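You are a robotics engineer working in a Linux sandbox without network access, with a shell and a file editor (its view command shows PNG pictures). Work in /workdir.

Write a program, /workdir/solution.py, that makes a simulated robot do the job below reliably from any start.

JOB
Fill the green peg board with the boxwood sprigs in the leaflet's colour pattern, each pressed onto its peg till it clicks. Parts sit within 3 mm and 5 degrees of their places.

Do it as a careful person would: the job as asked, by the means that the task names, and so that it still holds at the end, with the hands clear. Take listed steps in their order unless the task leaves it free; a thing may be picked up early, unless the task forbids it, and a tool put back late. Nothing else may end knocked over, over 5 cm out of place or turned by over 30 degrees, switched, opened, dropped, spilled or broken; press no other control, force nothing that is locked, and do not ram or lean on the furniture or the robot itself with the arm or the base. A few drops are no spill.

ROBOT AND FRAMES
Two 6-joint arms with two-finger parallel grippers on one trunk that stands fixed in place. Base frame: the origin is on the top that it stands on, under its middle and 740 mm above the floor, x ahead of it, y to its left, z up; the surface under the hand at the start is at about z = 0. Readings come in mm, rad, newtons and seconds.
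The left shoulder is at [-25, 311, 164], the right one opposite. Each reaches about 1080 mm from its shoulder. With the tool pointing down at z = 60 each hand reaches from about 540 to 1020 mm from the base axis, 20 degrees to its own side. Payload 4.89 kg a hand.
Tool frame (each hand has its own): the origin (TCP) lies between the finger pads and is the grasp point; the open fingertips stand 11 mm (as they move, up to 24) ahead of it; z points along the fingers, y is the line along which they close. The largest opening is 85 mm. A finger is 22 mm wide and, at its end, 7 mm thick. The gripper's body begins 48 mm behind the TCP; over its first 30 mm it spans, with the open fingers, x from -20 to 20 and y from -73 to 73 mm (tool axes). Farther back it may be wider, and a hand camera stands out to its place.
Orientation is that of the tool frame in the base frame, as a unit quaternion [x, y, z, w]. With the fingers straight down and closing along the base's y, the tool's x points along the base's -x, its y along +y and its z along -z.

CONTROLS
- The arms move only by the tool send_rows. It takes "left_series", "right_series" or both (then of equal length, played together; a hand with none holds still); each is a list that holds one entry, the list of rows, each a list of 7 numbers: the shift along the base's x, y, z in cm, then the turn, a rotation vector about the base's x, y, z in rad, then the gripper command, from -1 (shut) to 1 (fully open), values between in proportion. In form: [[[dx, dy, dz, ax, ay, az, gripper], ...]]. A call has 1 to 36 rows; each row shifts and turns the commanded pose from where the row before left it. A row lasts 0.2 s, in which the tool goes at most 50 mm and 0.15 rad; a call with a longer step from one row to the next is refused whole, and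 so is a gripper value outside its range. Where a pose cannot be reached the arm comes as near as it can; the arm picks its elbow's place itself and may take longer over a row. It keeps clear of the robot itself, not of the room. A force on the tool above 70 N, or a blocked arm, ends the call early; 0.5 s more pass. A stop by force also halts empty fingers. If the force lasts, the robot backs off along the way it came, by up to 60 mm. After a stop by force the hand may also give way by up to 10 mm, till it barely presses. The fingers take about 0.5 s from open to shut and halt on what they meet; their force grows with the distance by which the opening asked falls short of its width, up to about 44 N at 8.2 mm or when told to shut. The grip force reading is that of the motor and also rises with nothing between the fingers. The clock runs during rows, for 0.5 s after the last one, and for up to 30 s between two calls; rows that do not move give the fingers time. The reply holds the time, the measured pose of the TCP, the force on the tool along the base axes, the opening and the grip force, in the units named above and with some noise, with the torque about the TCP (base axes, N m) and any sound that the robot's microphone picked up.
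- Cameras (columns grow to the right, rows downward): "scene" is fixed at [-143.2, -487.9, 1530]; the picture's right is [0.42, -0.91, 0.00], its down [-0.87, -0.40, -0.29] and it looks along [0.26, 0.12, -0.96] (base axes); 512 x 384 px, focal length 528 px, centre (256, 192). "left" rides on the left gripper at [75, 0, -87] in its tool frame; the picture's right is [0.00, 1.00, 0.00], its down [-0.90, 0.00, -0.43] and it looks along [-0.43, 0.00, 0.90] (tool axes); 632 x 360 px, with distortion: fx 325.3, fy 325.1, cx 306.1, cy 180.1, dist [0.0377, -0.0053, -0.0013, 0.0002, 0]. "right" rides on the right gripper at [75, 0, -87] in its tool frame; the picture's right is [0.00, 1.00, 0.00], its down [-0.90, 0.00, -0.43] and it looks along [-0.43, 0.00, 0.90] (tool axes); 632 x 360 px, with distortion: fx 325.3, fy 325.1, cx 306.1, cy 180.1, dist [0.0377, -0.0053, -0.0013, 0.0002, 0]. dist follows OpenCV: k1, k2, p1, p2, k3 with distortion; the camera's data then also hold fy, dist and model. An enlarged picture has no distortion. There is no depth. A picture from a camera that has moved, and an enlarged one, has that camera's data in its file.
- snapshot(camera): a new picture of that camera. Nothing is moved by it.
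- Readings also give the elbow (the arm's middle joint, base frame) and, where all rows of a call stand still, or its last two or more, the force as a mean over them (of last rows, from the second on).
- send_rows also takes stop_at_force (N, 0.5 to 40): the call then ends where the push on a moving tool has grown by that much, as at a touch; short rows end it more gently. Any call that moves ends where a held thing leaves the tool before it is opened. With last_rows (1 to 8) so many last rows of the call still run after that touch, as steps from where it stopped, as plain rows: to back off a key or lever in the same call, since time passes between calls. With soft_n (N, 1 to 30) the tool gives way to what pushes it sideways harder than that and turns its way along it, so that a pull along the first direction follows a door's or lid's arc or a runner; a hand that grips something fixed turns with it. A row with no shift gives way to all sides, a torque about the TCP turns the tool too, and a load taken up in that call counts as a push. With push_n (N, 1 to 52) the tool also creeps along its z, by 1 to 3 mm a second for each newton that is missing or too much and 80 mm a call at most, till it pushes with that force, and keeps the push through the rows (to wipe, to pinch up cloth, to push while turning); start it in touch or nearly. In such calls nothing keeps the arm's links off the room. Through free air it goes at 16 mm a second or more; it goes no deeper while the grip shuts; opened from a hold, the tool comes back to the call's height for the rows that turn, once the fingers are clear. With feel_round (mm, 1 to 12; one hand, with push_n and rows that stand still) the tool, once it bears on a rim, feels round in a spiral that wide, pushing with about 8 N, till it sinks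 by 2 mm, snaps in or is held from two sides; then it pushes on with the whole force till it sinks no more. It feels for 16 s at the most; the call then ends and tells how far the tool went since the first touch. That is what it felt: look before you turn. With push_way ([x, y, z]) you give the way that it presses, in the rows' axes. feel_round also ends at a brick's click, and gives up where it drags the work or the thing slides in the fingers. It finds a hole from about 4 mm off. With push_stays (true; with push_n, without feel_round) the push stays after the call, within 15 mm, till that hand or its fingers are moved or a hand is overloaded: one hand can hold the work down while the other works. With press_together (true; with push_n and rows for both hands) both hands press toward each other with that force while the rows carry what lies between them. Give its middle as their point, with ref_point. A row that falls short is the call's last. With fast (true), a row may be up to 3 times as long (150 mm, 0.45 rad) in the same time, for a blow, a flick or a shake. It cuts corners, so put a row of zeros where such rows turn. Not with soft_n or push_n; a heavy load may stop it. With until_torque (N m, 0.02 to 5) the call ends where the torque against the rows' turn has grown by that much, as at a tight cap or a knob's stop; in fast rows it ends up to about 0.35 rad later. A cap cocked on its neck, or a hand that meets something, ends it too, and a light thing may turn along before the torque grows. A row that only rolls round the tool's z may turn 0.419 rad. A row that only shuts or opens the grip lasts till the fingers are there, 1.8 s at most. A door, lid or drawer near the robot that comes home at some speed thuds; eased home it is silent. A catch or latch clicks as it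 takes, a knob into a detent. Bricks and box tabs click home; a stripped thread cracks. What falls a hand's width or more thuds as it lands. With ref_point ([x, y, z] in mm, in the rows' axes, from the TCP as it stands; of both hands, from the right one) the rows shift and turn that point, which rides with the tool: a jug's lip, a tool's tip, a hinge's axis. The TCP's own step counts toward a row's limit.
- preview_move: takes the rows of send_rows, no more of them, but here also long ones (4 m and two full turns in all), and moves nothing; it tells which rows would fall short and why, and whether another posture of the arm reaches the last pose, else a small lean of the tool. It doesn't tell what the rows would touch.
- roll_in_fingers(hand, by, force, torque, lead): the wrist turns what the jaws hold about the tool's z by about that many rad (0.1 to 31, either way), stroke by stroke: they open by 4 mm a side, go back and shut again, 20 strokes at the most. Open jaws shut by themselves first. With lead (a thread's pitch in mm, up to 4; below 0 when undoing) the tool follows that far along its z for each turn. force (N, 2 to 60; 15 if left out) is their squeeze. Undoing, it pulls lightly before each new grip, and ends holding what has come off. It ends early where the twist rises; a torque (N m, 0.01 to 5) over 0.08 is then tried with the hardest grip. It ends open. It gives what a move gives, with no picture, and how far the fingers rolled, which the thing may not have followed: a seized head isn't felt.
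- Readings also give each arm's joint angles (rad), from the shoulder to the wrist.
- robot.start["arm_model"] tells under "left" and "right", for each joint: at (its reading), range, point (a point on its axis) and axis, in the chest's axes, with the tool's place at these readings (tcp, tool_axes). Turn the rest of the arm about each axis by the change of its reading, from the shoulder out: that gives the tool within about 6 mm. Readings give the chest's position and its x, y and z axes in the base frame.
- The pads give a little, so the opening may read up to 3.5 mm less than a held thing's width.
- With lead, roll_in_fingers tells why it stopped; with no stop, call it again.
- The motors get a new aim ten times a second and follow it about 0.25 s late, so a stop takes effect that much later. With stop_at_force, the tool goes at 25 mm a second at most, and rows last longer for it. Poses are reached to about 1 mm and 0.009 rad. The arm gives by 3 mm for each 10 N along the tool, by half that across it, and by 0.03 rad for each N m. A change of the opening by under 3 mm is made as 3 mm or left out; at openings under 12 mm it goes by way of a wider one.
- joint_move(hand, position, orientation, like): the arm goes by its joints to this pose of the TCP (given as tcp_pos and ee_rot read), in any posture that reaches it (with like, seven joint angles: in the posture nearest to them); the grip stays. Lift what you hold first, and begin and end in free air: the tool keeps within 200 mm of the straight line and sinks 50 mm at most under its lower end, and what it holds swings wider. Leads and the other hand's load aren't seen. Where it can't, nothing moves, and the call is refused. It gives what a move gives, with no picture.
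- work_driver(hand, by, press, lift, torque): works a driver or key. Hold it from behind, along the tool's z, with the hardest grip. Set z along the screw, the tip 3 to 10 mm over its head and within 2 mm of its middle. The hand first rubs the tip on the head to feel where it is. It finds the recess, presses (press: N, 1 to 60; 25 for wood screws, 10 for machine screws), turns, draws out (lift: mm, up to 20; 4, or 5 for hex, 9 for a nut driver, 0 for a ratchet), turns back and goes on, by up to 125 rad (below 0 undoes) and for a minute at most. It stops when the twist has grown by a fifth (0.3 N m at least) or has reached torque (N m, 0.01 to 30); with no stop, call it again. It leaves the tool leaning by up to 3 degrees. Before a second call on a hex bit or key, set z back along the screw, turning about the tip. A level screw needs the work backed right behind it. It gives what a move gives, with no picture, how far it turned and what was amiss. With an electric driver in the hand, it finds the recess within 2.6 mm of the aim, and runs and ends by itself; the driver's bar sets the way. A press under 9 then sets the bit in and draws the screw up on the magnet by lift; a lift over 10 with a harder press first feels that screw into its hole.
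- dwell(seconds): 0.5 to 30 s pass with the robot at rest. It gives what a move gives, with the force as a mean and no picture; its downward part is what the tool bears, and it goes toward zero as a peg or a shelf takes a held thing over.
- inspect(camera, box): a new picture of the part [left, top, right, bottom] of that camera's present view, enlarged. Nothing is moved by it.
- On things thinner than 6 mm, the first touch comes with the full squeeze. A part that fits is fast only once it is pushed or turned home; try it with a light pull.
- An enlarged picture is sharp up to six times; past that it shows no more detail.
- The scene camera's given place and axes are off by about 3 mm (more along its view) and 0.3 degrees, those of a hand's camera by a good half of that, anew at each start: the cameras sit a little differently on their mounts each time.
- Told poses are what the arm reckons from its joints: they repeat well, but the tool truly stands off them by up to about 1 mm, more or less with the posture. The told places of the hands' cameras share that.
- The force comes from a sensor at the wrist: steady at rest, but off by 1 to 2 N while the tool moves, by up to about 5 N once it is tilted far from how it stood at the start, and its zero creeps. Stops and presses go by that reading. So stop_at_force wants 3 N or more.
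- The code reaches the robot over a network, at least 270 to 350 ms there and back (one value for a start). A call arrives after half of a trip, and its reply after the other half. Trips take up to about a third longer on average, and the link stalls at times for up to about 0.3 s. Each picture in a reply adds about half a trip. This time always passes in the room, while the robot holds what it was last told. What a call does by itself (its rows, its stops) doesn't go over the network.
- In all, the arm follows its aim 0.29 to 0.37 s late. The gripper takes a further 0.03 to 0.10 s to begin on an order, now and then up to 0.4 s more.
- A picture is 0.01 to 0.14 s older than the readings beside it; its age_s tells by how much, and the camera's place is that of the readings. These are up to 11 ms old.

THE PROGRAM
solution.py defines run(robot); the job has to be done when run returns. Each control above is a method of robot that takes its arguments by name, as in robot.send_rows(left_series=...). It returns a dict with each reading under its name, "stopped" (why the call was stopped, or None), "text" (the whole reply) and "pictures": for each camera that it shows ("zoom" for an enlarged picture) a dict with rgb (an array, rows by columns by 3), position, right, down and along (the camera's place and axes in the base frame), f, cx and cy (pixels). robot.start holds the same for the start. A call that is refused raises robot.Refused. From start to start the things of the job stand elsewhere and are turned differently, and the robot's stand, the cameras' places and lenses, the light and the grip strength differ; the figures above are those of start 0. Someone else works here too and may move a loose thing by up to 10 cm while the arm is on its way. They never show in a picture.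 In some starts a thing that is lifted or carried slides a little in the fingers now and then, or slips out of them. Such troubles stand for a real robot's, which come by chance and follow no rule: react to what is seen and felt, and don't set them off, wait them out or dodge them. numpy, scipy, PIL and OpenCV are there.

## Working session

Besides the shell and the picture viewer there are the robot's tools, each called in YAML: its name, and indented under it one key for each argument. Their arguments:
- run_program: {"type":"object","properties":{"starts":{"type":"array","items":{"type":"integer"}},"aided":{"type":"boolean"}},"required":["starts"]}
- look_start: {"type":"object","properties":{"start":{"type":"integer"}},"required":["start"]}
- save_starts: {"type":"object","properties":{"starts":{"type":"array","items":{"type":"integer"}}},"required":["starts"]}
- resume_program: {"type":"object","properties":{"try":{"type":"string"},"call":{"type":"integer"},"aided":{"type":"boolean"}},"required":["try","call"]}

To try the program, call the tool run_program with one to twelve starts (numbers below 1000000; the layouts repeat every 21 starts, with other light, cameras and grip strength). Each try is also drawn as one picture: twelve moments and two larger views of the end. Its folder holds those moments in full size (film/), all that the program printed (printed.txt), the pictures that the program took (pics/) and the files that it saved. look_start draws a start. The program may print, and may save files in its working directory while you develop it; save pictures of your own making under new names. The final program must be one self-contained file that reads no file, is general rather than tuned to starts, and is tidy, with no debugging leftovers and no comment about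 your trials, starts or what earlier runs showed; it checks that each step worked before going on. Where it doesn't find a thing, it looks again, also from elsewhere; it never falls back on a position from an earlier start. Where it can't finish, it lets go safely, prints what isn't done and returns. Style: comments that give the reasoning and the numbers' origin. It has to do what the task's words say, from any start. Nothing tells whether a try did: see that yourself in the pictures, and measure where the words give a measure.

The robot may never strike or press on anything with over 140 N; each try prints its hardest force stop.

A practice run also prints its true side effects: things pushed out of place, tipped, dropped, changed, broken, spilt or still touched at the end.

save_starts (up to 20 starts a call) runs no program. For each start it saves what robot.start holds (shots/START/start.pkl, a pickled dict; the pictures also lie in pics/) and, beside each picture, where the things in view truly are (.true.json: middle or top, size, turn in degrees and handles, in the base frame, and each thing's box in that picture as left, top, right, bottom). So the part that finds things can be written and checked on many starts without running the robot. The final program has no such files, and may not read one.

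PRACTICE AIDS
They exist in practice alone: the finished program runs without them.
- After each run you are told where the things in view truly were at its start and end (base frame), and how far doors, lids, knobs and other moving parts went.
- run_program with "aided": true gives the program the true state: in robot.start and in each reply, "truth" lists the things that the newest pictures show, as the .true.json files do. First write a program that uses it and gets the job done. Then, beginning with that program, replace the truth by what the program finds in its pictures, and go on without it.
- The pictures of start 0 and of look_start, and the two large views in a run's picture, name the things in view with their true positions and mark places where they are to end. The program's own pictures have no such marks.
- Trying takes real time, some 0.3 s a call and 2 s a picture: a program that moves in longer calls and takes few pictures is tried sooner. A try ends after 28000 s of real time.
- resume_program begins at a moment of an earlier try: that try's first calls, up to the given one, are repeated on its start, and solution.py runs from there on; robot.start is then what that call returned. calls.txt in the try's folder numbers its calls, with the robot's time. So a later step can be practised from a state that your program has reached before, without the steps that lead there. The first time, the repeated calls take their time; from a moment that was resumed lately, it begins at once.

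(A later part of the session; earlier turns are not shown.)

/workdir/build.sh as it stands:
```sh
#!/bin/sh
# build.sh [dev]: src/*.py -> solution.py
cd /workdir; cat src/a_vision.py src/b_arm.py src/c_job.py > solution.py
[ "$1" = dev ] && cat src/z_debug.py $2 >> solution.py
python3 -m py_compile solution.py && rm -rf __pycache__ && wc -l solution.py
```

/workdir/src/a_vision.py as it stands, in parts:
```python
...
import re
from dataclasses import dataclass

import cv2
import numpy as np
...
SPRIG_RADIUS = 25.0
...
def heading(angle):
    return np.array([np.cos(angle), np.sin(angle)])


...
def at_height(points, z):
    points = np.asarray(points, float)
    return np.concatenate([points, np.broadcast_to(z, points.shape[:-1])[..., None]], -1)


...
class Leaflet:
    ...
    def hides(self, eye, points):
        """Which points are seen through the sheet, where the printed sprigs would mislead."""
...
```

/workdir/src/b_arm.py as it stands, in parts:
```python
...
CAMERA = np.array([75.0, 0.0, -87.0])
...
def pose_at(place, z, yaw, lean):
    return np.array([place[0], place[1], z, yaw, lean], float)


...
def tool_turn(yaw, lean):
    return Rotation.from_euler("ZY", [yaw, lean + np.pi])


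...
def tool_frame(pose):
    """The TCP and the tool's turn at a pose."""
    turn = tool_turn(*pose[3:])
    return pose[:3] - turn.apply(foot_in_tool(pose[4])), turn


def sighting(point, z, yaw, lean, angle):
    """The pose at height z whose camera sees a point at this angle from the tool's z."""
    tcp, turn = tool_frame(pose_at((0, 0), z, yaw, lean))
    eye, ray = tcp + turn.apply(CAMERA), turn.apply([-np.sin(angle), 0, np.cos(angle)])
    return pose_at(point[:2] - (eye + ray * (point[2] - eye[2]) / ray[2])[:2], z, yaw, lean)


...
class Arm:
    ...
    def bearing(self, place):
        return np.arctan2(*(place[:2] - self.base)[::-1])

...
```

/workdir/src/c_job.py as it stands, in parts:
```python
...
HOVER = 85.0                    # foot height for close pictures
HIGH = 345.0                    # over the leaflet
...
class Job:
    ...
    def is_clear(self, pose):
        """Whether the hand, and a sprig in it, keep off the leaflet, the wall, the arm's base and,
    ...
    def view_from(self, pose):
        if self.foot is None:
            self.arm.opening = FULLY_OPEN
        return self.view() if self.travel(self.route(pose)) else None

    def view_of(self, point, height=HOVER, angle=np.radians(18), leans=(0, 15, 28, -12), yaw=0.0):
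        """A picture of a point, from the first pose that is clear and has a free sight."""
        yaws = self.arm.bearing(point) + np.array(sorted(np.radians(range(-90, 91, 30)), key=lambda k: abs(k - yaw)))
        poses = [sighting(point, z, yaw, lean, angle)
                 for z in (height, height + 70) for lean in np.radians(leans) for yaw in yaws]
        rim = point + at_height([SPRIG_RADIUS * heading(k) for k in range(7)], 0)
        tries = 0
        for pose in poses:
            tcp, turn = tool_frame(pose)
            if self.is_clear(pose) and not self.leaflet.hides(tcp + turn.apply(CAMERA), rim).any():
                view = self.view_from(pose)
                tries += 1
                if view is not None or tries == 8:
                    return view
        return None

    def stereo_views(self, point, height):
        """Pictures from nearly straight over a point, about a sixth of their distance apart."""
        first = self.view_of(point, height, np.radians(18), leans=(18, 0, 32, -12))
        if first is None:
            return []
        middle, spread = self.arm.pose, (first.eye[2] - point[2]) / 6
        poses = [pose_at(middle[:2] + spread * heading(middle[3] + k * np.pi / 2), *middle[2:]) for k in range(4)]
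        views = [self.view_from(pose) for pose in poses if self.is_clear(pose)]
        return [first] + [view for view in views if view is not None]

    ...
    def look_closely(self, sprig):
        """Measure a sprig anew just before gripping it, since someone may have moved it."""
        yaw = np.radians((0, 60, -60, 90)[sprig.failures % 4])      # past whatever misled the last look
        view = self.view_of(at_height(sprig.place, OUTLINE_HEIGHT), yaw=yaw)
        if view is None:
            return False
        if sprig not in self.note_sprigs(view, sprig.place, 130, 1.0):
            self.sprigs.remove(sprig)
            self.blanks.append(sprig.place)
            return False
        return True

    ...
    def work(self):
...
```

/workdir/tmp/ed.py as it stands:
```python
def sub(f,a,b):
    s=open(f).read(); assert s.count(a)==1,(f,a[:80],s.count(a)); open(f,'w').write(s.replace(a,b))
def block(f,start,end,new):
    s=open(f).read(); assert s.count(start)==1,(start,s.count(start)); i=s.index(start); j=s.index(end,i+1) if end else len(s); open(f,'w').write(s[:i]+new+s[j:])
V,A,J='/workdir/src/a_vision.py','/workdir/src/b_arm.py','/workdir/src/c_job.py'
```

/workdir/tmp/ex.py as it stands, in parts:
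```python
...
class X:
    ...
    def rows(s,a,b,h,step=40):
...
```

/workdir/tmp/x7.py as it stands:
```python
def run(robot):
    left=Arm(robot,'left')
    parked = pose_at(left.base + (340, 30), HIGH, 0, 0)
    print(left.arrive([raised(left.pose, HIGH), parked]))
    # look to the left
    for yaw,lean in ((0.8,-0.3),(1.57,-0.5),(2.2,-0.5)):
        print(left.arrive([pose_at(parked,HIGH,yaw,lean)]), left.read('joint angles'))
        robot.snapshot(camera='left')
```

View /workdir/tmp/a.png

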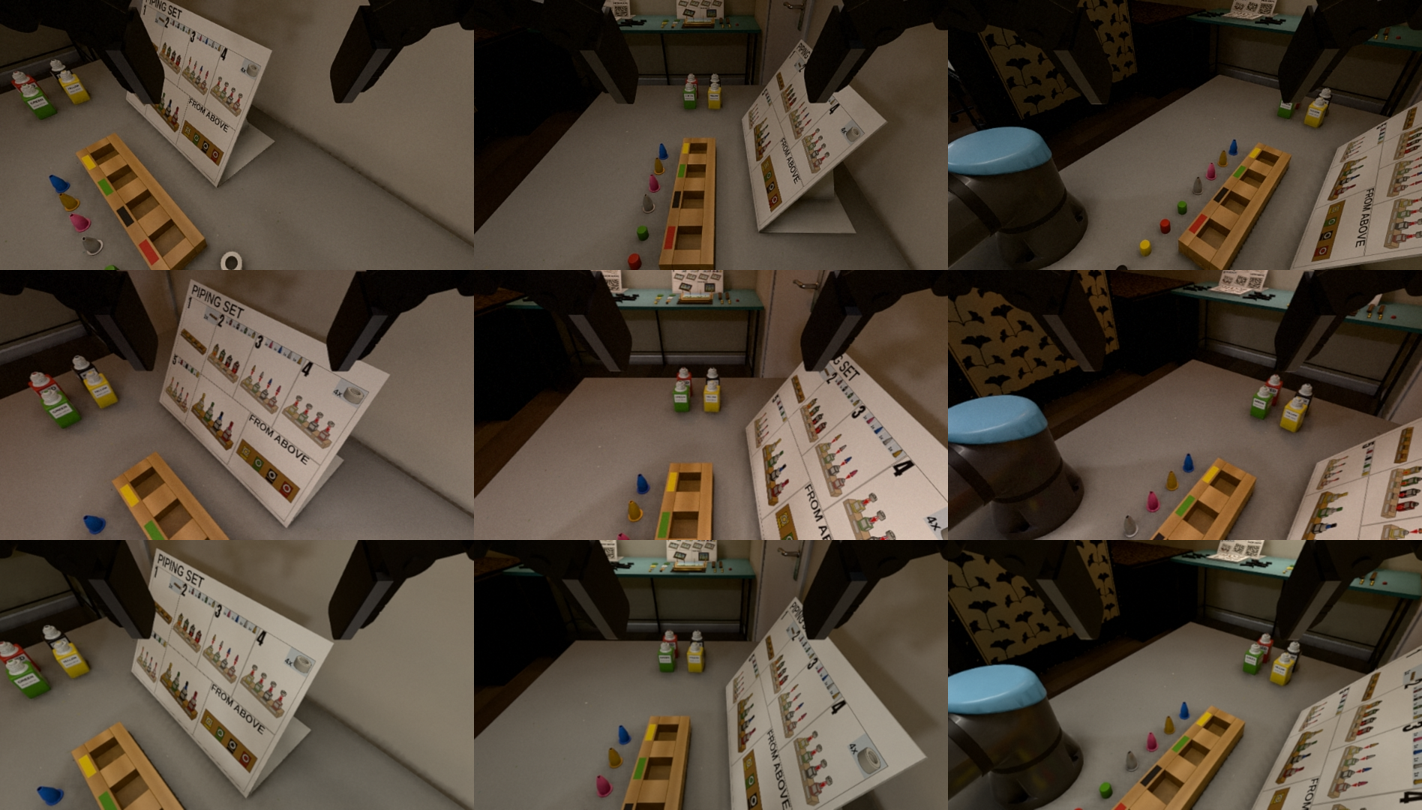

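```bash
cd /workdir/tmp; cat > e30.py <<'E'
from ed import *
sub(J,'''        parked = pose_at(left.base + (340, 30), HIGH, 0, 0)
''','''        # Turned this far to its own side, not even its shoulder stands over the work.
        parked = pose_at(left.base + (150, 520), HIGH, 0, 0)
''')
block(J,'    def view_of(','    def stereo_views(','''    def view_of(self, point, height=HOVER, angle=np.radians(18), leans=(0, 15, 28, -12), yaw=0):
        """A picture of a point, from the pose nearest to the wish that is clear and has a free sight.

        leans and yaw, which counts from the direction away from the arm's base, are in degrees."""
        choices = sorted(product((0, 70), leans, range(-90, 91, 30)),
                         key=lambda choice: choice[0] * 2 + 40 * leans.index(choice[1]) + abs(choice[2] - yaw))
        rim = point + at_height([SPRIG_RADIUS * heading(k) for k in range(7)], 0)
        tries = 0
        for rise, lean, turn in choices:
            pose = sighting(point, height + rise, self.arm.bearing(point) + np.radians(turn), np.radians(lean), angle)
            if self.is_clear(pose) and not self.leaflet.hides(eye_at(pose), rim).any():
                view = self.view_from(pose)
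                tries += 1
                if view is not None or tries == 16:
                    return view
        return None

''')
sub(J,"yaw = np.radians((0, 60, -60, 90)[sprig.failures % 4])      # past","yaw = (0, 60, -60, 90)[sprig.failures % 4]      # past")
sub(A,'''def sighting(point, z, yaw, lean, angle):
    """The pose at height z whose camera sees a point at this angle from the tool's z."""
    tcp, turn = tool_frame(pose_at((0, 0), z, yaw, lean))
    eye, ray = tcp + turn.apply(CAMERA), turn.apply([-np.sin(angle), 0, np.cos(angle)])
''','''def eye_at(pose):
    tcp, turn = tool_frame(pose)
    return tcp + turn.apply(CAMERA)


def sighting(point, z, yaw, lean, angle):
    """The pose at height z whose camera sees a point at this angle from the tool's z."""
    eye = eye_at(pose_at((0, 0), z, yaw, lean))
    ray = tool_turn(yaw, lean).apply([-np.sin(angle), 0, np.cos(angle)])
''')
sub(V,"from dataclasses import dataclass\n","from dataclasses import dataclass\nfrom itertools import product\n")
E
python3 e30.py; cd ..; ./build.sh dev
```

```text
1409 solution.py
```

run_program:
  starts: [91,64,66,67,69,71,72,73]

```text
start 91: the program ran to its end; ended at 958 s after 549 calls; force stops 0; side effects: none; picture: runs/028_start91/film.png
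truly, at the start (base frame, mm): boxwood sprig middle [504.0, -430.0, 23.0], turned -177.0 degrees; boxwood sprig middle [425.0, -591.0, 23.0], turned 162.0 degrees; boxwood sprig middle [122.0, 202.0, 23.0], turned -126.0 degrees; boxwood sprig middle [344.0, -430.0, 23.0], turned 23.0 degrees; boxwood sprig middle [434.0, -424.0, 23.0], turned -4.0 degrees; boxwood sprig middle [310.0, -15.0, 23.0], turned -152.0 degrees; boxwood sprig middle [456.0, -510.0, 23.0], turned -167.0 degrees; boxwood sprig middle [638.0, -440.0, 23.0], turned -5.0 degrees; boxwood sprig middle [344.0, -593.0, 23.0], turned -30.0 degrees; boxwood sprig middle [658.0, -548.0, 23.0], turned -35.0 degrees; boxwood sprig middle [244.0, -550.0, 23.0], turned 132.0 degrees; boxwood sprig middle [164.0, -546.0, 23.0], turned 171.0 degrees; boxwood sprig middle [590.0, 127.0, 23.0], turned 138.0 degrees; boxwood sprig middle [561.0, -563.0, 23.0], turned 129.0 degrees; boxwood sprig middle [224.0, -442.0, 23.0], turned 160.0 degrees; boxwood sprig middle [153.0, 20.0, 23.0], turned 20.0 degrees
truly, at the end (base frame, mm): boxwood sprig middle [324.0, -156.0, 39.0], turned -127.0 degrees; boxwood sprig middle [325.0, -327.0, 39.0], turned -150.0 degrees; boxwood sprig middle [230.0, -213.0, 39.0], turned -155.0 degrees; boxwood sprig middle [231.0, -327.0, 39.0], turned 65.0 degrees; boxwood sprig middle [324.0, -270.0, 39.0], turned 21.0 degrees; boxwood sprig middle [277.0, -242.0, 39.0], turned -166.0 degrees; boxwood sprig middle [277.0, -185.0, 39.0], turned -104.0 degrees; boxwood sprig middle [418.0, -155.0, 39.0], turned -7.0 degrees; boxwood sprig middle [278.0, -299.0, 39.0], turned 31.0 degrees; boxwood sprig middle [324.0, -213.0, 39.0], turned 12.0 degrees; boxwood sprig middle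 [418.0, -269.0, 39.0], turned -175.0 degrees; boxwood sprig middle [372.0, -298.0, 39.0], turned -113.0 degrees; boxwood sprig middle [371.0, -241.0, 39.0], turned 114.0 degrees; boxwood sprig middle [371.0, -184.0, 39.0], turned -169.0 degrees; boxwood sprig middle [418.0, -212.0, 39.0], turned -156.0 degrees; boxwood sprig middle [230.0, -156.0, 39.0], turned -5.0 degrees

start 64: the program ran to its end; ended at 842 s after 474 calls; force stops 0; side effects: none; picture: runs/028_start64/film.png
truly, at the start (base frame, mm): boxwood sprig middle [500.0, -746.0, 23.0], turned 116.0 degrees; boxwood sprig middle [64.0, -672.0, 23.0], turned -49.0 degrees; boxwood sprig middle [234.0, -78.0, 23.0], turned -128.0 degrees; boxwood sprig middle [352.0, -623.0, 23.0], turned 27.0 degrees; boxwood sprig middle [157.0, -693.0, 23.0], turned -106.0 degrees; boxwood sprig middle [331.0, -228.0, 23.0], turned -78.0 degrees; boxwood sprig middle [651.0, -736.0, 23.0], turned 18.0 degrees; boxwood sprig middle [432.0, -618.0, 23.0], turned 92.0 degrees; boxwood sprig middle [342.0, -790.0, 23.0], turned -64.0 degrees; boxwood sprig middle [495.0, -840.0, 23.0], turned -90.0 degrees; boxwood sprig middle [401.0, -709.0, 23.0], turned 131.0 degrees; boxwood sprig middle [255.0, -803.0, 23.0], turned -171.0 degrees; boxwood sprig middle [225.0, -208.0, 23.0], turned 128.0 degrees; boxwood sprig middle [508.0, -615.0, 23.0], turned -178.0 degrees; boxwood sprig middle [342.0, -40.0, 23.0], turned -95.0 degrees; boxwood sprig middle [445.0, -228.0, 23.0], turned -3.0 degrees
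truly, at the end (base frame, mm): boxwood sprig middle [408.0, -471.0, 39.0], turned 144.0 degrees; boxwood sprig middle [409.0, -357.0, 39.0], turned 54.0 degrees; boxwood sprig middle [407.0, -528.0, 39.0], turned 150.0 degrees; boxwood sprig middle [315.0, -357.0, 39.0], turned 76.0 degrees; boxwood sprig middle [314.0, -414.0, 39.0], turned -35.0 degrees; boxwood sprig middle [267.0, -442.0, 39.0], turned -120.0 degrees; boxwood sprig middle [266.0, -499.0, 39.0], turned 38.0 degrees; boxwood sprig middle [220.0, -413.0, 39.0], turned 120.0 degrees; boxwood sprig middle [314.0, -471.0, 39.0], turned -24.0 degrees; boxwood sprig middle [267.0, -385.0, 39.0], turned -38.0 degrees; boxwood sprig middle [408.0, -414.0, 39.0], turned 172.0 degrees; boxwood sprig middle [361.0, -385.0, 39.0], turned -102.0 degrees; boxwood sprig middle [361.0, -442.0, 39.0], turned 73.0 degrees; boxwood sprig middle [360.0, -499.0, 39.0], turned -171.0 degrees; boxwood sprig middle [219.0, -527.0, 39.0], turned 105.0 degrees; boxwood sprig middle [220.0, -470.0, 39.0], turned -165.0 degrees

start 66: the program ran to its end; ended at 905 s after 512 calls; force stops 0; side effects: none; picture: runs/028_start66/film.png
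truly, at the start (base frame, mm): boxwood sprig middle [601.0, -653.0, 23.0], turned -84.0 degrees; boxwood sprig middle [45.0, -735.0, 23.0], turned -58.0 degrees; boxwood sprig middle [159.0, 37.0, 23.0], turned 123.0 degrees; boxwood sprig middle [344.0, -630.0, 23.0], turned 23.0 degrees; boxwood sprig middle [172.0, -652.0, 23.0], turned 8.0 degrees; boxwood sprig middle [521.0, -58.0, 23.0], turned -160.0 degrees; boxwood sprig middle [451.0, -627.0, 23.0], turned -56.0 degrees; boxwood sprig middle [424.0, -710.0, 23.0], turned -52.0 degrees; boxwood sprig middle [258.0, -803.0, 23.0], turned -47.0 degrees; boxwood sprig middle [513.0, -714.0, 23.0], turned 60.0 degrees; boxwood sprig middle [344.0, -710.0, 23.0], turned 144.0 degrees; boxwood sprig middle [359.0, -798.0, 23.0], turned 167.0 degrees; boxwood sprig middle [141.0, -204.0, 23.0], turned -77.0 degrees; boxwood sprig middle [571.0, -801.0, 23.0], turned 116.0 degrees; boxwood sprig middle [249.0, -652.0, 23.0], turned -72.0 degrees; boxwood sprig middle [233.0, -176.0, 23.0], turned 70.0 degrees
truly, at the end (base frame, mm): boxwood sprig middle [225.0, -352.0, 39.0], turned 5.0 degrees; boxwood sprig middle [412.0, -524.0, 39.0], turned 18.0 degrees; boxwood sprig middle [318.0, -523.0, 39.0], turned 23.0 degrees; boxwood sprig middle [225.0, -409.0, 39.0], turned 61.0 degrees; boxwood sprig middle [365.0, -495.0, 39.0], turned 62.0 degrees; boxwood sprig middle [366.0, -438.0, 39.0], turned 157.0 degrees; boxwood sprig middle [319.0, -409.0, 39.0], turned -26.0 degrees; boxwood sprig middle [413.0, -353.0, 39.0], turned -4.0 degrees; boxwood sprig middle [318.0, -466.0, 39.0], turned 2.0 degrees; boxwood sprig middle [366.0, -381.0, 39.0], turned 99.0 degrees; boxwood sprig middle [412.0, -467.0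, 39.0], turned -178.0 degrees; boxwood sprig middle [272.0, -381.0, 39.0], turned -130.0 degrees; boxwood sprig middle [272.0, -438.0, 39.0], turned -153.0 degrees; boxwood sprig middle [271.0, -495.0, 39.0], turned 133.0 degrees; boxwood sprig middle [224.0, -523.0, 39.0], turned -55.0 degrees; boxwood sprig middle [319.0, -352.0, 39.0], turned 28.0 degrees

start 67: the program ran to its end; ended at 1046 s after 577 calls; force stops 0; side effects: none; picture: runs/028_start67/film.png
truly, at the start (base frame, mm): boxwood sprig middle [521.0, -627.0, 23.0], turned 64.0 degrees; boxwood sprig middle [487.0, -807.0, 23.0], turned 157.0 degrees; boxwood sprig middle [343.0, 17.0, 23.0], turned -134.0 degrees; boxwood sprig middle [619.0, -748.0, 23.0], turned -136.0 degrees; boxwood sprig middle [302.0, -655.0, 23.0], turned 105.0 degrees; boxwood sprig middle [249.0, -226.0, 23.0], turned -24.0 degrees; boxwood sprig middle [435.0, -626.0, 23.0], turned -60.0 degrees; boxwood sprig middle [424.0, -710.0, 23.0], turned -52.0 degrees; boxwood sprig middle [352.0, -824.0, 23.0], turned -26.0 degrees; boxwood sprig middle [509.0, -722.0, 23.0], turned 59.0 degrees; boxwood sprig middle [38.0, -678.0, 23.0], turned 146.0 degrees; boxwood sprig middle [254.0, -769.0, 23.0], turned -126.0 degrees; boxwood sprig middle [432.0, -209.0, 23.0], turned -66.0 degrees; boxwood sprig middle [577.0, -842.0, 23.0], turned 43.0 degrees; boxwood sprig middle [137.0, -601.0, 23.0], turned 109.0 degrees; boxwood sprig middle [502.0, -99.0, 23.0], turned -46.0 degrees
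truly, at the end (base frame, mm): boxwood sprig middle [229.0, -363.0, 39.0], turned 102.0 degrees; boxwood sprig middle [416.0, -478.0, 39.0], turned -170.0 degrees; boxwood sprig middle [229.0, -420.0, 39.0], turned 161.0 degrees; boxwood sprig middle [322.0, -534.0, 39.0], turned -124.0 degrees; boxwood sprig middle [323.0, -420.0, 39.0], turned 152.0 degrees; boxwood sprig middle [370.0, -449.0, 39.0], turned -75.0 degrees; boxwood sprig middle [369.0, -506.0, 39.0], turned -44.0 degrees; boxwood sprig middle [417.0, -421.0, 39.0], turned -14.0 degrees; boxwood sprig middle [275.0, -506.0, 39.0], turned 6.0 degrees; boxwood sprig middle [322.0, -477.0, 39.0], turned 81.0 degrees; boxwood sprig middle [323.0, -363.0, 39.0], turned -106.0 degrees; boxwood sprig middle [370.0, -392.0, 39.0], turned -58.0 degrees; boxwood sprig middle [276.0, -449.0, 39.0], turned -104.0 degrees; boxwood sprig middle [276.0, -392.0, 39.0], turned 89.0 degrees; boxwood sprig middle [416.0, -535.0, 39.0], turned 154.0 degrees; boxwood sprig middle [417.0, -364.0, 39.0], turned -72.0 degrees

start 69: the program ran to its end; ended at 960 s after 540 calls; force stops 0; side effects: none; picture: runs/028_start69/film.png
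truly, at the start (base frame, mm): boxwood sprig middle [470.0, -628.0, 23.0], turned 43.0 degrees; boxwood sprig middle [430.0, -788.0, 23.0], turned 161.0 degrees; boxwood sprig middle [452.0, -239.0, 23.0], turned -124.0 degrees; boxwood sprig middle [344.0, -630.0, 23.0], turned 23.0 degrees; boxwood sprig middle [257.0, -710.0, 23.0], turned -110.0 degrees; boxwood sprig middle [363.0, -262.0, 23.0], turned 118.0 degrees; boxwood sprig middle [592.0, -720.0, 23.0], turned -31.0 degrees; boxwood sprig middle [481.0, -708.0, 23.0], turned -79.0 degrees; boxwood sprig middle [48.0, -758.0, 23.0], turned 117.0 degrees; boxwood sprig middle [614.0, -803.0, 23.0], turned 91.0 degrees; boxwood sprig middle [377.0, -714.0, 23.0], turned 173.0 degrees; boxwood sprig middle [255.0, -821.0, 23.0], turned -43.0 degrees; boxwood sprig middle [127.0, -15.0, 23.0], turned -135.0 degrees; boxwood sprig middle [634.0, -636.0, 23.0], turned -87.0 degrees; boxwood sprig middle [237.0, -619.0, 23.0], turned 155.0 degrees; boxwood sprig middle [356.0, -95.0, 23.0], turned 16.0 degrees
truly, at the end (base frame, mm): boxwood sprig middle [231.0, -526.0, 39.0], turned 38.0 degrees; boxwood sprig middle [419.0, -469.0, 39.0], turned -161.0 degrees; boxwood sprig middle [325.0, -526.0, 39.0], turned -171.0 degrees; boxwood sprig middle [231.0, -412.0, 39.0], turned 60.0 degrees; boxwood sprig middle [325.0, -412.0, 39.0], turned -56.0 degrees; boxwood sprig middle [372.0, -441.0, 39.0], turned 85.0 degrees; boxwood sprig middle [372.0, -498.0, 39.0], turned -10.0 degrees; boxwood sprig middle [419.0, -526.0, 39.0], turned -65.0 degrees; boxwood sprig middle [278.0, -497.0, 39.0], turned -171.0 degrees; boxwood sprig middle [278.0, -383.0, 39.0], turned 133.0 degrees; boxwood sprig middle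 [419.0, -355.0, 39.0], turned -134.0 degrees; boxwood sprig middle [325.0, -469.0, 39.0], turned 10.0 degrees; boxwood sprig middle [278.0, -440.0, 39.0], turned 138.0 degrees; boxwood sprig middle [372.0, -384.0, 39.0], turned -123.0 degrees; boxwood sprig middle [419.0, -412.0, 39.0], turned -157.0 degrees; boxwood sprig middle [325.0, -355.0, 39.0], turned -15.0 degrees

start 71: the program ran to its end; ended at 827 s after 457 calls; force stops 0; side effects: none; picture: runs/028_start71/film.png
truly, at the start (base frame, mm): boxwood sprig middle [562.0, -588.0, 23.0], turned 137.0 degrees; boxwood sprig middle [435.0, -780.0, 23.0], turned -63.0 degrees; boxwood sprig middle [380.0, -63.0, 23.0], turned 23.0 degrees; boxwood sprig middle [339.0, -629.0, 23.0], turned 24.0 degrees; boxwood sprig middle [171.0, -687.0, 23.0], turned -90.0 degrees; boxwood sprig middle [352.0, -220.0, 23.0], turned -152.0 degrees; boxwood sprig middle [426.0, -635.0, 23.0], turned -41.0 degrees; boxwood sprig middle [175.0, -609.0, 23.0], turned -1.0 degrees; boxwood sprig middle [267.0, -761.0, 23.0], turned -9.0 degrees; boxwood sprig middle [560.0, -685.0, 23.0], turned 54.0 degrees; boxwood sprig middle [346.0, -720.0, 23.0], turned 152.0 degrees; boxwood sprig middle [259.0, -842.0, 23.0], turned 124.0 degrees; boxwood sprig middle [229.0, -255.0, 23.0], turned -27.0 degrees; boxwood sprig middle [543.0, -835.0, 23.0], turned -3.0 degrees; boxwood sprig middle [60.0, -754.0, 23.0], turned -166.0 degrees; boxwood sprig middle [452.0, -237.0, 23.0], turned -79.0 degrees
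truly, at the end (base frame, mm): boxwood sprig middle [231.0, -526.0, 39.0], turned 122.0 degrees; boxwood sprig middle [325.0, -526.0, 39.0], turned -45.0 degrees; boxwood sprig middle [231.0, -355.0, 39.0], turned -5.0 degrees; boxwood sprig middle [231.0, -412.0, 39.0], turned 65.0 degrees; boxwood sprig middle [372.0, -498.0, 39.0], turned -40.0 degrees; boxwood sprig middle [278.0, -441.0, 39.0], turned 168.0 degrees; boxwood sprig middle [278.0, -498.0, 39.0], turned -30.0 degrees; boxwood sprig middle [419.0, -526.0, 39.0], turned 41.0 degrees; boxwood sprig middle [325.0, -469.0, 39.0], turned 36.0 degrees; boxwood sprig middle [325.0, -412.0, 39.0], turned 83.0 degrees; boxwood sprig middle [231.0, -469.0, 39.0], turned -179.0 degrees; boxwood sprig middle [372.0, -384.0, 39.0], turned -164.0 degrees; boxwood sprig middle [372.0, -441.0, 39.0], turned -76.0 degrees; boxwood sprig middle [278.0, -384.0, 39.0], turned 47.0 degrees; boxwood sprig middle [419.0, -355.0, 39.0], turned -70.0 degrees; boxwood sprig middle [419.0, -412.0, 39.0], turned -100.0 degrees

start 72: the program ran to its end; ended at 849 s after 481 calls; force stops 0; side effects: none; picture: runs/028_start72/film.png
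truly, at the start (base frame, mm): boxwood sprig middle [410.0, -633.0, 23.0], turned -150.0 degrees; boxwood sprig middle [667.0, -682.0, 23.0], turned 104.0 degrees; boxwood sprig middle [279.0, -97.0, 23.0], turned 152.0 degrees; boxwood sprig middle [259.0, -658.0, 23.0], turned -179.0 degrees; boxwood sprig middle [402.0, -817.0, 23.0], turned -163.0 degrees; boxwood sprig middle [385.0, 7.0, 23.0], turned -43.0 degrees; boxwood sprig middle [595.0, -693.0, 23.0], turned 175.0 degrees; boxwood sprig middle [111.0, -578.0, 23.0], turned -112.0 degrees; boxwood sprig middle [523.0, -704.0, 23.0], turned -172.0 degrees; boxwood sprig middle [164.0, -719.0, 23.0], turned -3.0 degrees; boxwood sprig middle [414.0, -718.0, 23.0], turned 156.0 degrees; boxwood sprig middle [308.0, -820.0, 23.0], turned 133.0 degrees; boxwood sprig middle [75.0, -174.0, 23.0], turned 41.0 degrees; boxwood sprig middle [539.0, -816.0, 23.0], turned -159.0 degrees; boxwood sprig middle [58.0, -738.0, 23.0], turned 55.0 degrees; boxwood sprig middle [192.0, -266.0, 23.0], turned 30.0 degrees
truly, at the end (base frame, mm): boxwood sprig middle [321.0, -351.0, 39.0], turned -105.0 degrees; boxwood sprig middle [414.0, -523.0, 39.0], turned 110.0 degrees; boxwood sprig middle [226.0, -465.0, 39.0], turned 84.0 degrees; boxwood sprig middle [226.0, -522.0, 39.0], turned -164.0 degrees; boxwood sprig middle [320.0, -408.0, 39.0], turned -112.0 degrees; boxwood sprig middle [273.0, -437.0, 39.0], turned -105.0 degrees; boxwood sprig middle [367.0, -494.0, 39.0], turned -173.0 degrees; boxwood sprig middle [415.0, -352.0, 39.0], turned -29.0 degrees; boxwood sprig middle [367.0, -380.0, 39.0], turned -133.0 degrees; boxwood sprig middle [273.0, -380.0, 39.0], turned 76.0 degrees; boxwood sprig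 middle [320.0, -522.0, 39.0], turned 168.0 degrees; boxwood sprig middle [273.0, -494.0, 39.0], turned 169.0 degrees; boxwood sprig middle [367.0, -437.0, 39.0], turned -50.0 degrees; boxwood sprig middle [320.0, -465.0, 39.0], turned -128.0 degrees; boxwood sprig middle [227.0, -351.0, 39.0], turned 167.0 degrees; boxwood sprig middle [414.0, -466.0, 39.0], turned -31.0 degrees

start 73: the program ran to its end; ended at 919 s after 495 calls; force stops 0; side effects: none; picture: runs/028_start73/film.png
truly, at the start (base frame, mm): boxwood sprig middle [665.0, -674.0, 23.0], turned -101.0 degrees; boxwood sprig middle [454.0, -779.0, 23.0], turned -172.0 degrees; boxwood sprig middle [390.0, -111.0, 23.0], turned 78.0 degrees; boxwood sprig middle [50.0, -630.0, 23.0], turned -36.0 degrees; boxwood sprig middle [199.0, -722.0, 23.0], turned 11.0 degrees; boxwood sprig middle [251.0, 78.0, 23.0], turned -124.0 degrees; boxwood sprig middle [453.0, -694.0, 23.0], turned 143.0 degrees; boxwood sprig middle [360.0, -688.0, 23.0], turned -6.0 degrees; boxwood sprig middle [305.0, -799.0, 23.0], turned 163.0 degrees; boxwood sprig middle [574.0, -703.0, 23.0], turned -77.0 degrees; boxwood sprig middle [158.0, -640.0, 23.0], turned 1.0 degrees; boxwood sprig middle [340.0, -609.0, 23.0], turned 85.0 degrees; boxwood sprig middle [331.0, 44.0, 23.0], turned -89.0 degrees; boxwood sprig middle [526.0, -814.0, 23.0], turned 0.0 degrees; boxwood sprig middle [237.0, -638.0, 23.0], turned 97.0 degrees; boxwood sprig middle [354.0, -240.0, 23.0], turned -11.0 degrees
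truly, at the end (base frame, mm): boxwood sprig middle [414.0, -351.0, 39.0], turned -97.0 degrees; boxwood sprig middle [414.0, -408.0, 39.0], turned -129.0 degrees; boxwood sprig middle [226.0, -466.0, 39.0], turned 19.0 degrees; boxwood sprig middle [415.0, -522.0, 39.0], turned 41.0 degrees; boxwood sprig middle [274.0, -494.0, 39.0], turned 59.0 degrees; boxwood sprig middle [367.0, -437.0, 39.0], turned 162.0 degrees; boxwood sprig middle [367.0, -380.0, 39.0], turned -174.0 degrees; boxwood sprig middle [414.0, -465.0, 39.0], turned 28.0 degrees; boxwood sprig middle [320.0, -409.0, 39.0], turned -136.0 degrees; boxwood sprig middle [368.0, -494.0, 39.0], turned -63.0 degrees; boxwood sprig middle [321.0, -523.0, 39.0], turned 47.0 degrees; boxwood sprig middle [273.0, -380.0, 39.0], turned 128.0 degrees; boxwood sprig middle [273.0, -437.0, 39.0], turned -154.0 degrees; boxwood sprig middle [320.0, -466.0, 39.0], turned 32.0 degrees; boxwood sprig middle [226.0, -409.0, 39.0], turned 154.0 degrees; boxwood sprig middle [226.0, -352.0, 39.0], turned -21.0 degrees
```

```bash
cd /workdir; python3 tmp/sum.py -q runs/028_* | cut -c1-420 | grep -v "^ CHECK_BOARD$" | sed 's/Leaflet.*mount/mount/'
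```

```text
== runs/028_start64
 Board(  ([ 323.02, -444.91]), yaw= (0.0002057432198917568)) mount [-0.71 -0.38 -0.99] [0.01 0.05 0.02] ggggywygyygywygggg n=18 
 REAL 578 cpu 12
== runs/028_start66
 Board(  ([ 324.09, -444.55]), yaw= (-0.0032506725893193763)) mount [-0.34 -0.61 0.01] [-0.29 0.21 0.09] ggggywygyygywygggg n=18 
fill 9: Lyellow[ 172. -652.] Tfail STAND_UP S[[ 177.2 -703.6 23. ] tilt 0 az 0] Lyellow[ 257. -802.] T lean0.00 dev [-0.23 1.52] probes1(0.5,0.4) snap@9.2
fill 0: Lgreen[ 424. -710.] T lean0.00 dev [-0.19 1.39] probes6(-0.8,-1.2) snap@15.0
 REAL 635 cpu 13
== runs/028_start67
 Board(  ([ 323.43, -445.45]), yaw= (-0.0010332687134100185)) mount [ 0.66 -2.09 -1.36] [0.05 0.14 0.03] ggggywygyygywygggg n=18 
fill 8: Lyellow[ 434. -626.] T lean0.00 dev [-0. -0.2] probes19FAIL PUT GATHER S[] Lyellow[ 302. -656.] T lean0.00 dev [ 0.26 -0.08] probes1(-0.1,-0.2) snap@7.0
fill 15: Lgreen[344. 17.] T lean0.49 dev [-0.26 0.04] probes9(3.2,1.7) snap@5.4
fill 14: Lgreen[ 521. -629.] T lean0.26 dev [-0. 0.] probes9(4.0,2.0) snap@6.5
fill 7: Lgreen[ 37. -678.] T lean0.00 FIND_BOARD_AGAIN dev [-0.15 0.1 ] probes1(-0.2,0.0) snap@13.4
 REAL 756 cpu 12
== runs/028_start69
 Board(  ([ 324.25, -444.43]), yaw= (-0.0012488411683254277)) mount [0.83 0.75 3.54] [-0.05 0.17 0.06] ggggywygyygywygggg n=18 
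fill 11: Lyellow[ 592. -718.] Tfail STAND_UP S[[ 532. -736.4 23. ] tilt 0 az 0] Lyellow[ 616. -803.] T lean0.00 dev [0.38 0.09] probes1(-0.1,0.1) snap@15.2
fill 0: Lgreen[ 481.57 -706.73] T lean0.00 dev [0.2 0.63] probes8(5.1,-0.3) PUT GATHER S[] Lgreen[ 378. -713.] T lean0.00 dev [0.06 0.28] probes1(0.1,0.5) snap@7.9
 REAL 675 cpu 12
== runs/028_start71
 Board(  ([ 323.99, -444.44]), yaw= (-0.0007406857415121663)) mount [-1.28 -0.45 -1.4 ] [-0.16 0.03 0.04] ggggywygyygywygggg n=18 
 REAL 553 cpu 10
== runs/028_start72
 Board(  ([ 323.71, -443.96]), yaw= (-0.00021994479575495983)) mount [ 1.88 -0.92 -1.94] [-0.17 -0.11 -0.1 ] ggggywygyygywygggg n=16 
 REAL 579 cpu 10
== runs/028_start73
 Board(  ([ 323.27, -444.3 ]), yaw= (0.0009987727966228365)) mount [-1.7 -1.8 -0.35] [-0.13 0.15 0.08] ggggywygyygywygggg n=18 
fill 11: Lyellow[ 574. -701.] Tfail STAND_UP S[[ 498. -641.4 23. ] tilt 0 az 0] Lyellow[ 340. -609.] T lean0.00 dev [0.03 0.06] probes1(-0.3,-0.1) snap@15.8
 REAL 625 cpu 11
== runs/028_start91
 Board(  ([ 324.06, -244.38]), yaw= (-0.0003271978493727049)) mount [ 0.04 -1.15 0.33] [ 0.05 -0.01 -0. ] ggggywygyygywygggg n=19 
fill 9: Lyellow[ 562. -561.] Tfail STAND_UP S[[ 498. -631. 23.] tilt 0 az 0] Lyellow[ 434. -424.] T lean0.00 dev [-0.11 0.87] probes1(-0.5,0.0) snap@6.7
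 REAL 648 cpu 14
```

```bash
cd /workdir; show(){ awk -v p="> fill $2\$" '$0~p{f=1} f{print} f&&/< plant/{exit}' $1/printed.txt | sed 's/^ *//; s/  */ /g' | grep -v "preview\|snapshot" | cut -c1-150; }; show runs/028_start67 8 | head -36; echo ....; show runs/028_start69 0 | sed -n '5,60p'
```

```text
> fill 8
> choose yellow 0.00
< choose yellow[ 436. -626.] s=0.96 f=0 
> fetch yellow[ 436. -626.] s=0.96 f=0 yellow 0.00
> look_closely yellow[ 436. -626.] s=0.96 f=0
#132 t=224.1 n=6 [442.0, -628.3, 141.7] F [0.9, -0.2, 0.4] T [0.03, 0.13, -0.01] w 85.2 
< look_closely True yellow[ 434. -626.] s=0.96 f=0
> take yellow[ 434. -626.] s=0.96 f=0 [[ 434. -626. 75. -1.9 0. ], [ 434. -626. 22. -1.9 0. ]] [[ 434. -626. 0. -1.9 0. ], [ 434. -626. 0. -0.33 0. ]]
#135 t=228.8 n=15 [434.0, -625.6, 78.1] F [1.0, -0.8, -0.1] T [0.11, 0.15, 0.02] w 48.4 
#136 t=230.9 n=6 [433.9, -625.9, 56.5] F [0.7, -0.8, 0.3] T [0.11, 0.1, 0.01] w 48.4 
#137 t=232.7 n=2 [434.0, -625.9, 56.9] F [0.6, -0.2, 1.1] T [0.05, 0.11, 0.01] w 17.2 
#138 t=234.2 n=2 [434.0, -625.9, 56.8] F [0.8, -0.3, 0.5] T [0.05, 0.11, 0.01] w 38.4 
#139 t=237.9 n=14 [434.0, -626.0, 56.6] F [0.8, -0.6, 0.0] T [0.07, 0.13, 0.01] w 38.4 
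#140 t=239.4 n=2 [434.0, -626.0, 56.8] F [1.1, -0.3, 0.4] T [0.04, 0.18, 0.0] w 16.8 
< take True [-0.12 -0. 0.3 ] pose [ 434. -626. 0. -0.33 0. ]
< fetch True 
> plant 8 0.00
> sight_peg 8 0.00
#142 t=243.5 n=14 [359.7, -409.9, 141.9] F [0.9, -0.8, -0.5] T [0.14, 0.12, 0.01] w 16.8 
> fit_board Board(place=array([ 323.43, -445.45]), yaw=np.float64(-0.0010332687134100185)) [View] 10
< fit_board Board(place=array([ 322.77, -447.57]), yaw=np.float64(0.0024666566495498395)) 
< sight_peg [ 322.7 -419.06] dev [-0. -0.2]
#145 t=246.4 n=6 [322.0, -419.0, 97.2] F [0.8, -0.3, -0.4] T [0.06, 0.13, 0.01] w 16.8 
> feel_for_peg [ 322.7 -419.06] 0.18 0.00
#146 t=248.7 n=7 [323.0, -418.6, 87.7] F [0.6, -0.3, 0.1] T [0.05, 0.09, 0.01] w 16.8 
#147 t=251.4 n=9 [323.2, -419.9, 83.6] F [-1.6, 0.0, 11.6] T [0.21, 0.23, 0.02] w 16.8 
#148 t=253.6 n=6 [325.1, -418.7, 87.7] F [0.7, -0.5, -0.5] T [0.09, 0.11, 0.0] w 16.8 
#149 t=256.3 n=9 [325.6, -419.6, 83.4] F [-1.4, 0.5, 11.9] T [0.23, 0.28, 0.02] w 16.8 
#150 t=258.4 n=6 [324.2, -416.9, 87.3] F [0.9, -1.3, -0.3] T [0.21, 0.14, 0.0] w 16.8 
#151 t=261.1 n=9 [324.1, -416.8, 83.5] F [-2.0, 0.9, 11.9] T [0.19, 0.3, 0.0] w 16.8 
#152 t=263.2 n=6 [321.9, -417.2, 87.7] F [0.6, -1.2, 0.0] T [0.18, 0.1, 0.01] w 16.8 
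#153 t=266.0 n=9 [321.6, -416.7, 83.6] F [-2.2, 1.0, 11.8] T [0.13, 0.24, 0.01] w 16.8 
#154 t=268.1 n=6 [320.7, -419.0, 87.7] F [1.4, -0.9, -0.5] T [0.13, 0.22, 0.0] w 16.8 
#155 t=270.8 n=9 [320.3, -419.2, 83.4] F [-2.5, 0.5, 11.9] T [0.21, 0.23, 0.02] w 16.8 
#156 t=272.9 n=6 [321.6, -421.1, 87.4] F [1.2, -0.4, -0.8] T [0.07, 0.18, 0.01] w 16.4 
#157 t=275.6 n=9 [321.7, -421.1, 83.6] F [-2.2, 0.4, 12.2] T [0.19, 0.27, 0.02] w 16.4 
....
> look_closely green[ 483.57 -705.73] s=0.82 f=0
#424 t=762.7 n=8 [488.7, -709.2, 141.4] F [0.7, -0.1, 1.4] T [0.0, 0.11, 0.02] w 85.2 
< look_closely True green[ 481.57 -706.73] s=0.79 f=0
> take green[ 481.57 -706.73] s=0.79 f=0 [[ 481.57 -706.73 75. -1.99 0. ], [ 481.57 -706.73 22. -1.99 0. ]] [[ 481.57 -706.73 0. -1.99 0. ], [ 481.57 
#427 t=767.5 n=15 [482.4, -706.6, 78.7] F [0.5, 0.1, 1.8] T [-0.02, 0.06, 0.04] w 48.3 
#428 t=769.6 n=6 [482.4, -706.7, 56.2] F [0.0, -0.1, 1.8] T [0.01, -0.03, 0.02] w 48.3 
#429 t=771.4 n=2 [482.4, -706.7, 56.6] F [0.8, -0.1, 2.5] T [0.03, 0.07, 0.03] w 16.8 
#430 t=772.9 n=2 [482.4, -706.7, 56.5] F [0.5, -0.1, 1.6] T [0.02, 0.06, 0.04] w 37.5 
#431 t=776.7 n=14 [482.4, -706.8, 56.4] F [0.3, -0.2, 1.3] T [0.02, 0.05, 0.03] w 37.5 
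#432 t=778.3 n=2 [482.4, -706.8, 56.6] F [-0.2, -0.6, 2.3] T [0.05, 0.01, 0.03] w 17.7 
< take True [-0.04 0. 0.1 ] pose [ 481.57 -706.73 0. -0.42 0. ]
< fetch True 
> plant 0 0.00
> sight_peg 0 0.00
#434 t=783.1 n=18 [454.5, -342.8, 142.0] F [0.3, 0.2, 1.5] T [-0.04, 0.04, 0.01] w 17.7 
< sight_peg [ 419.7 -355.41] dev [0.2 0.63]
#437 t=786.1 n=6 [420.0, -355.7, 97.2] F [0.5, -0.1, 1.5] T [0.0, 0.05, 0.03] w 17.7 
> feel_for_peg [ 419.7 -355.41] 0.35 0.00
#438 t=788.5 n=7 [419.8, -355.5, 88.0] F [0.5, 0.5, 1.5] T [-0.08, 0.07, 0.03] w 17.7 
#439 t=791.3 n=9 [419.6, -354.5, 83.6] F [-2.2, 0.4, 13.0] T [0.02, 0.18, 0.03] w 17.7 
#440 t=793.5 n=6 [421.6, -355.5, 87.9] F [0.0, 0.4, 1.3] T [-0.07, 0.0, 0.02] w 17.7 
#441 t=796.2 n=9 [423.4, -355.2, 83.5] F [-2.0, 0.8, 11.9] T [0.01, 0.07, 0.03] w 17.7 
#442 t=798.4 n=6 [420.7, -353.2, 87.8] F [0.5, -0.2, 0.5] T [0.02, 0.06, 0.02] w 17.7 
#443 t=801.1 n=9 [421.2, -353.1, 83.7] F [-1.7, 0.8, 12.7] T [-0.01, 0.19, 0.01] w 17.7 
#444 t=803.4 n=6 [418.5, -353.1, 87.9] F [0.5, 0.0, 1.1] T [-0.01, 0.07, 0.01] w 17.7 
#445 t=806.1 n=9 [418.6, -352.9, 83.5] F [-2.5, 0.4, 13.3] T [0.04, 0.15, 0.02] w 17.7 
#446 t=808.3 n=6 [417.4, -355.4, 87.6] F [0.7, -0.2, 1.5] T [0.02, 0.1, 0.02] w 17.7 
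#447 t=811.1 n=9 [417.1, -354.5, 83.8] F [-2.7, 0.5, 13.2] T [0.0, 0.13, 0.02] w 17.7 
#448 t=813.2 n=6 [418.1, -357.3, 88.0] F [-0.1, 0.2, 1.1] T [-0.04, -0.02, 0.0] w 17.7 
#449 t=816.0 n=9 [418.9, -357.1, 83.4] F [-2.5, 0.1, 13.1] T [0.05, 0.17, 0.02] w 17.7 
#450 t=818.2 n=6 [421.1, -357.4, 87.7] F [0.0, 0.1, 1.0] T [-0.03, 0.01, 0.01] w 17.7 
#451 t=820.9 n=9 [420.5, -357.6, 83.3] F [-2.1, 0.4, 12.4] T [0.04, 0.19, 0.04] w 17.7 
#452 t=823.3 n=7 [423.8, -355.0, 88.2] F [0.0, -0.1, 1.6] T [-0.01, 0.0, 0.02] w 17.7 
#453 t=826.1 n=9 [424.8, -355.7, 83.1] F [-1.6, 0.1, 9.3] T [0.06, 0.14, 0.02] w 17.7 
< feel_for_peg [ 424.75 -355.72 22.5 0.35 0. ] 
> press_home [ 424.75 -355.72 22.5 0.35 0. ]
#454 t=828.2 n=6 [427.7, -354.9, 81.8] F [4.5, 3.1, 27.7] T [0.17, 0.02, -0.01] w 17.7 
#455 t=829.8 n=3 [428.6, -354.7, 81.2] F [4.6, 3.7, 34.0] T [0.1, 0.08, -0.01] w 17.7 
#456 t=831.4 n=3 [429.2, -354.5, 80.9] F [4.0, 4.0, 41.5] T [0.16, 0.19, -0.01] w 17.7 
#457 t=833.0 n=3 [429.4, -354.7, 80.7] F [3.8, 5.1, 50.0] T [0.18, 0.31, -0.03] w 18.0 
#458 t=834.5 n=3 [429.5, -354.7, 80.1] F [2.0, 5.7, 55.3] T [0.13, 0.53, -0.04] w 18.0 
#459 t=837.0 n=8 [426.5, -354.9, 81.1] F [3.7, 3.0, 11.4] T [0.17, -0.02, -0.01] w 17.7 
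< press_home None 
< plant False 
```

```bash
cd /workdir; cat > tmp/pl.py <<'E'
import re,glob,sys,numpy as np
ins=[];mis=[];fals=[]
for f in sys.argv[1:]:
    L=[l.strip() for l in open(f+'/printed.txt')]
    i=0
    while i<len(L):
        if L[i].startswith('> feel_for_peg'):
            k=i-1
            while ' F [' not in L[k]: k-=1
            F=lambda t: float(re.search(r'F \[.*?, .*?, (.*?)\]',t)[1]); Z=lambda t: float(re.search(r'n=\d+ \[.*?, .*?, (.*?)\]',t)[1])
            f0=F(L[k]); j=i+1; rows=[]
            while not L[j].startswith('< feel'):
                if ' F [' in L[j]: rows.append(L[j])
                j+=1
            pr=[(round(F(b)-f0,1),round(Z(a)-Z(b),1)) for a,b in zip(rows[::2],rows[1::2])]
            e=j
            while not L[e].startswith('< plant'): e+=1
            if 'None' in L[j]: mis+=pr
            else:
                mis+=pr[:-1]; (ins if 'True' in L[e] else fals).append(pr[-1])
            i=j
        i+=1
ins=np.array(ins);mis=np.array(mis)
print(len(ins),'in: load top',np.sort(ins[:,0])[-12:],'sink low',np.sort(ins[:,1])[:12])
print(len(mis),'miss: load low',np.sort(mis[:,0])[:12],'sink top',np.sort(mis[:,1])[-12:]); print('false',fals)
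E
python3 tmp/pl.py runs/025_* runs/026_* runs/028_*; awk '$0~/> fill 15$/{f=1} f{print} f&&/< plant/{exit}' runs/028_start67/printed.txt | sed 's/^ *//; s/  */ /g' | grep -v "preview\|snapshot" | cut -c1-130 | sed -n '8,50p'
```

```text
249 in: load top [0.7 0.7 0.7 0.7 0.7 0.8 0.8 0.8 0.8 0.9 0.9 1. ] sink low [7.4 7.5 7.6 7.6 7.8 7.8 7.8 7.8 7.8 7.8 7.9 7.9]
104 miss: load low [ 8.4  9.   9.1  9.1  9.4  9.5  9.5 10.1 10.4 10.5 10.6 10.6] sink top [4.6 4.6 4.6 4.6 4.6 4.6 4.7 4.8 5.  5.  5.1 5.1]
false [(7.8, 5.1)]
> take green[344. 17.] s=0.65 f=0 [[344. 17. 75. -0.4 0. ], [344. 17. 22. -0.4 0. ]] [[344. 17. 0. -0.4 0. ], [344. 17. 0. 1.17 0.
#294 t=528.1 n=15 [344.5, 17.1, 78.4] F [0.9, -0.2, 0.6] T [0.05, 0.13, -0.01] w 48.0 
#295 t=530.2 n=6 [344.1, 17.0, 56.9] F [0.7, -1.2, 0.2] T [0.19, 0.1, -0.01] w 48.0 
#296 t=532.0 n=2 [344.2, 17.1, 57.2] F [0.4, -0.9, 0.4] T [0.14, 0.07, -0.01] w 16.8 
#297 t=533.5 n=2 [344.4, 17.0, 56.2] F [0.3, -0.8, 0.4] T [0.12, 0.04, -0.01] w 38.4 
#298 t=537.2 n=14 [345.6, 21.5, 58.8] F [0.4, -1.9, -0.3] T [0.27, 0.11, -0.07] w 38.4 
#299 t=538.8 n=2 [346.5, 21.6, 59.1] F [0.1, -1.7, 0.5] T [0.27, 0.03, -0.02] w 17.2 
< take True [-0.33 -0. 0.12] pose [344. 17. 0. 1.17 0.49]
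< fetch True 
> plant 15 0.49
> sight_peg 15 0.49
#301 t=544.0 n=20 [329.5, -400.9, 144.9] F [0.4, -1.1, 0.0] T [0.19, 0.13, -0.1] w 16.8 
> fit_board Board(place=array([ 322.77, -447.57]), yaw=np.float64(0.0024666566495498395)) [View] 10
< fit_board Board(place=array([ 320.72, -449.1 ]), yaw=np.float64(0.0020350646193645705)) 
< sight_peg [ 226. -420.56] dev [-0.26 0.04]
#304 t=547.3 n=8 [231.2, -419.9, 100.0] F [0.9, -1.9, 0.4] T [0.29, 0.14, -0.16] w 16.8 
> feel_for_peg [ 226. -420.56] 0.17 0.49
#305 t=549.6 n=7 [231.6, -420.0, 89.5] F [0.2, -1.7, -0.5] T [0.24, 0.11, -0.14] w 16.8 
#306 t=552.3 n=9 [230.6, -419.9, 86.0] F [-2.0, -0.2, 14.7] T [0.24, 0.34, -0.11] w 16.8 
#307 t=554.5 n=6 [233.7, -419.5, 90.4] F [0.1, -2.0, 0.0] T [0.28, 0.06, -0.17] w 16.8 
#308 t=557.2 n=9 [233.8, -420.6, 85.9] F [-1.2, -0.5, 13.9] T [0.33, 0.26, -0.15] w 16.8 
#309 t=559.3 n=6 [232.5, -417.1, 90.1] F [0.6, -1.5, -0.2] T [0.24, 0.13, -0.14] w 16.8 
#310 t=562.1 n=9 [232.0, -418.5, 86.0] F [-2.1, -0.2, 15.1] T [0.28, 0.28, -0.14] w 16.8 
#311 t=564.2 n=6 [229.7, -417.7, 90.6] F [0.3, -1.6, -0.2] T [0.24, 0.09, -0.14] w 16.8 
#312 t=566.9 n=9 [229.7, -417.7, 86.2] F [-1.6, -0.8, 11.8] T [0.28, 0.19, -0.14] w 16.8 
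#313 t=569.0 n=6 [229.1, -419.7, 90.3] F [0.8, -1.1, 0.1] T [0.18, 0.13, -0.11] w 16.8 
#314 t=571.7 n=9 [228.0, -419.8, 85.9] F [-2.4, -0.4, 15.2] T [0.28, 0.24, -0.11] w 16.8 
#315 t=573.8 n=6 [230.5, -421.7, 91.0] F [0.4, -1.5, 0.0] T [0.22, 0.11, -0.12] w 16.8 
#316 t=576.5 n=9 [229.0, -421.5, 85.9] F [-1.6, -1.1, 11.8] T [0.31, 0.21, -0.14] w 16.8 
#317 t=578.9 n=7 [232.5, -421.1, 90.4] F [0.8, -1.8, -0.2] T [0.25, 0.17, -0.16] w 16.8 
#318 t=581.6 n=9 [231.9, -422.2, 86.1] F [-2.0, -0.4, 14.8] T [0.32, 0.32, -0.11] w 16.8 
#319 t=583.9 n=7 [236.0, -419.6, 90.4] F [0.6, -1.5, 0.2] T [0.23, 0.11, -0.13] w 16.8 
#320 t=586.6 n=9 [236.1, -420.1, 85.9] F [-0.4, -0.5, 10.5] T [0.28, 0.22, -0.11] w 16.8 
#321 t=588.7 n=6 [235.4, -417.0, 90.3] F [-0.3, -1.8, 0.0] T [0.25, 0.01, -0.17] w 16.8 
#322 t=591.4 n=9 [234.7, -417.4, 82.2] F [0.2, -1.9, 0.6] T [0.29, 0.04, -0.15] w 22.0 
< feel_for_peg [ 229.24 -418.9 22.5 0.17 0.49] 
> press_home [ 229.24 -418.9 22.5 0.17 0.49]
#323 t=593.5 n=6 [234.4, -417.5, 75.1] F [-1.8, -1.5, 5.4] T [0.34, 0.15, -0.15] w 22.4 snap 
#324 t=594.8 n=2 [234.1, -417.5, 75.1] F [-1.1, -2.5, 1.4] T [0.41, 0.06, -0.15] w 22.4 
< press_home None 
#325 t=596.4 n=2 [234.2, -417.9, 75.7] F [0.3, -1.7, 0.2] T [0.26, 0.07, -0.14] w 38.0 
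#326 t=597.9 n=3 [235.0, -417.4, 145.1] F [0.6, -2.2, -0.3] T [0.31, 0.16, -0.18] w 38.0 
< plant True 
```

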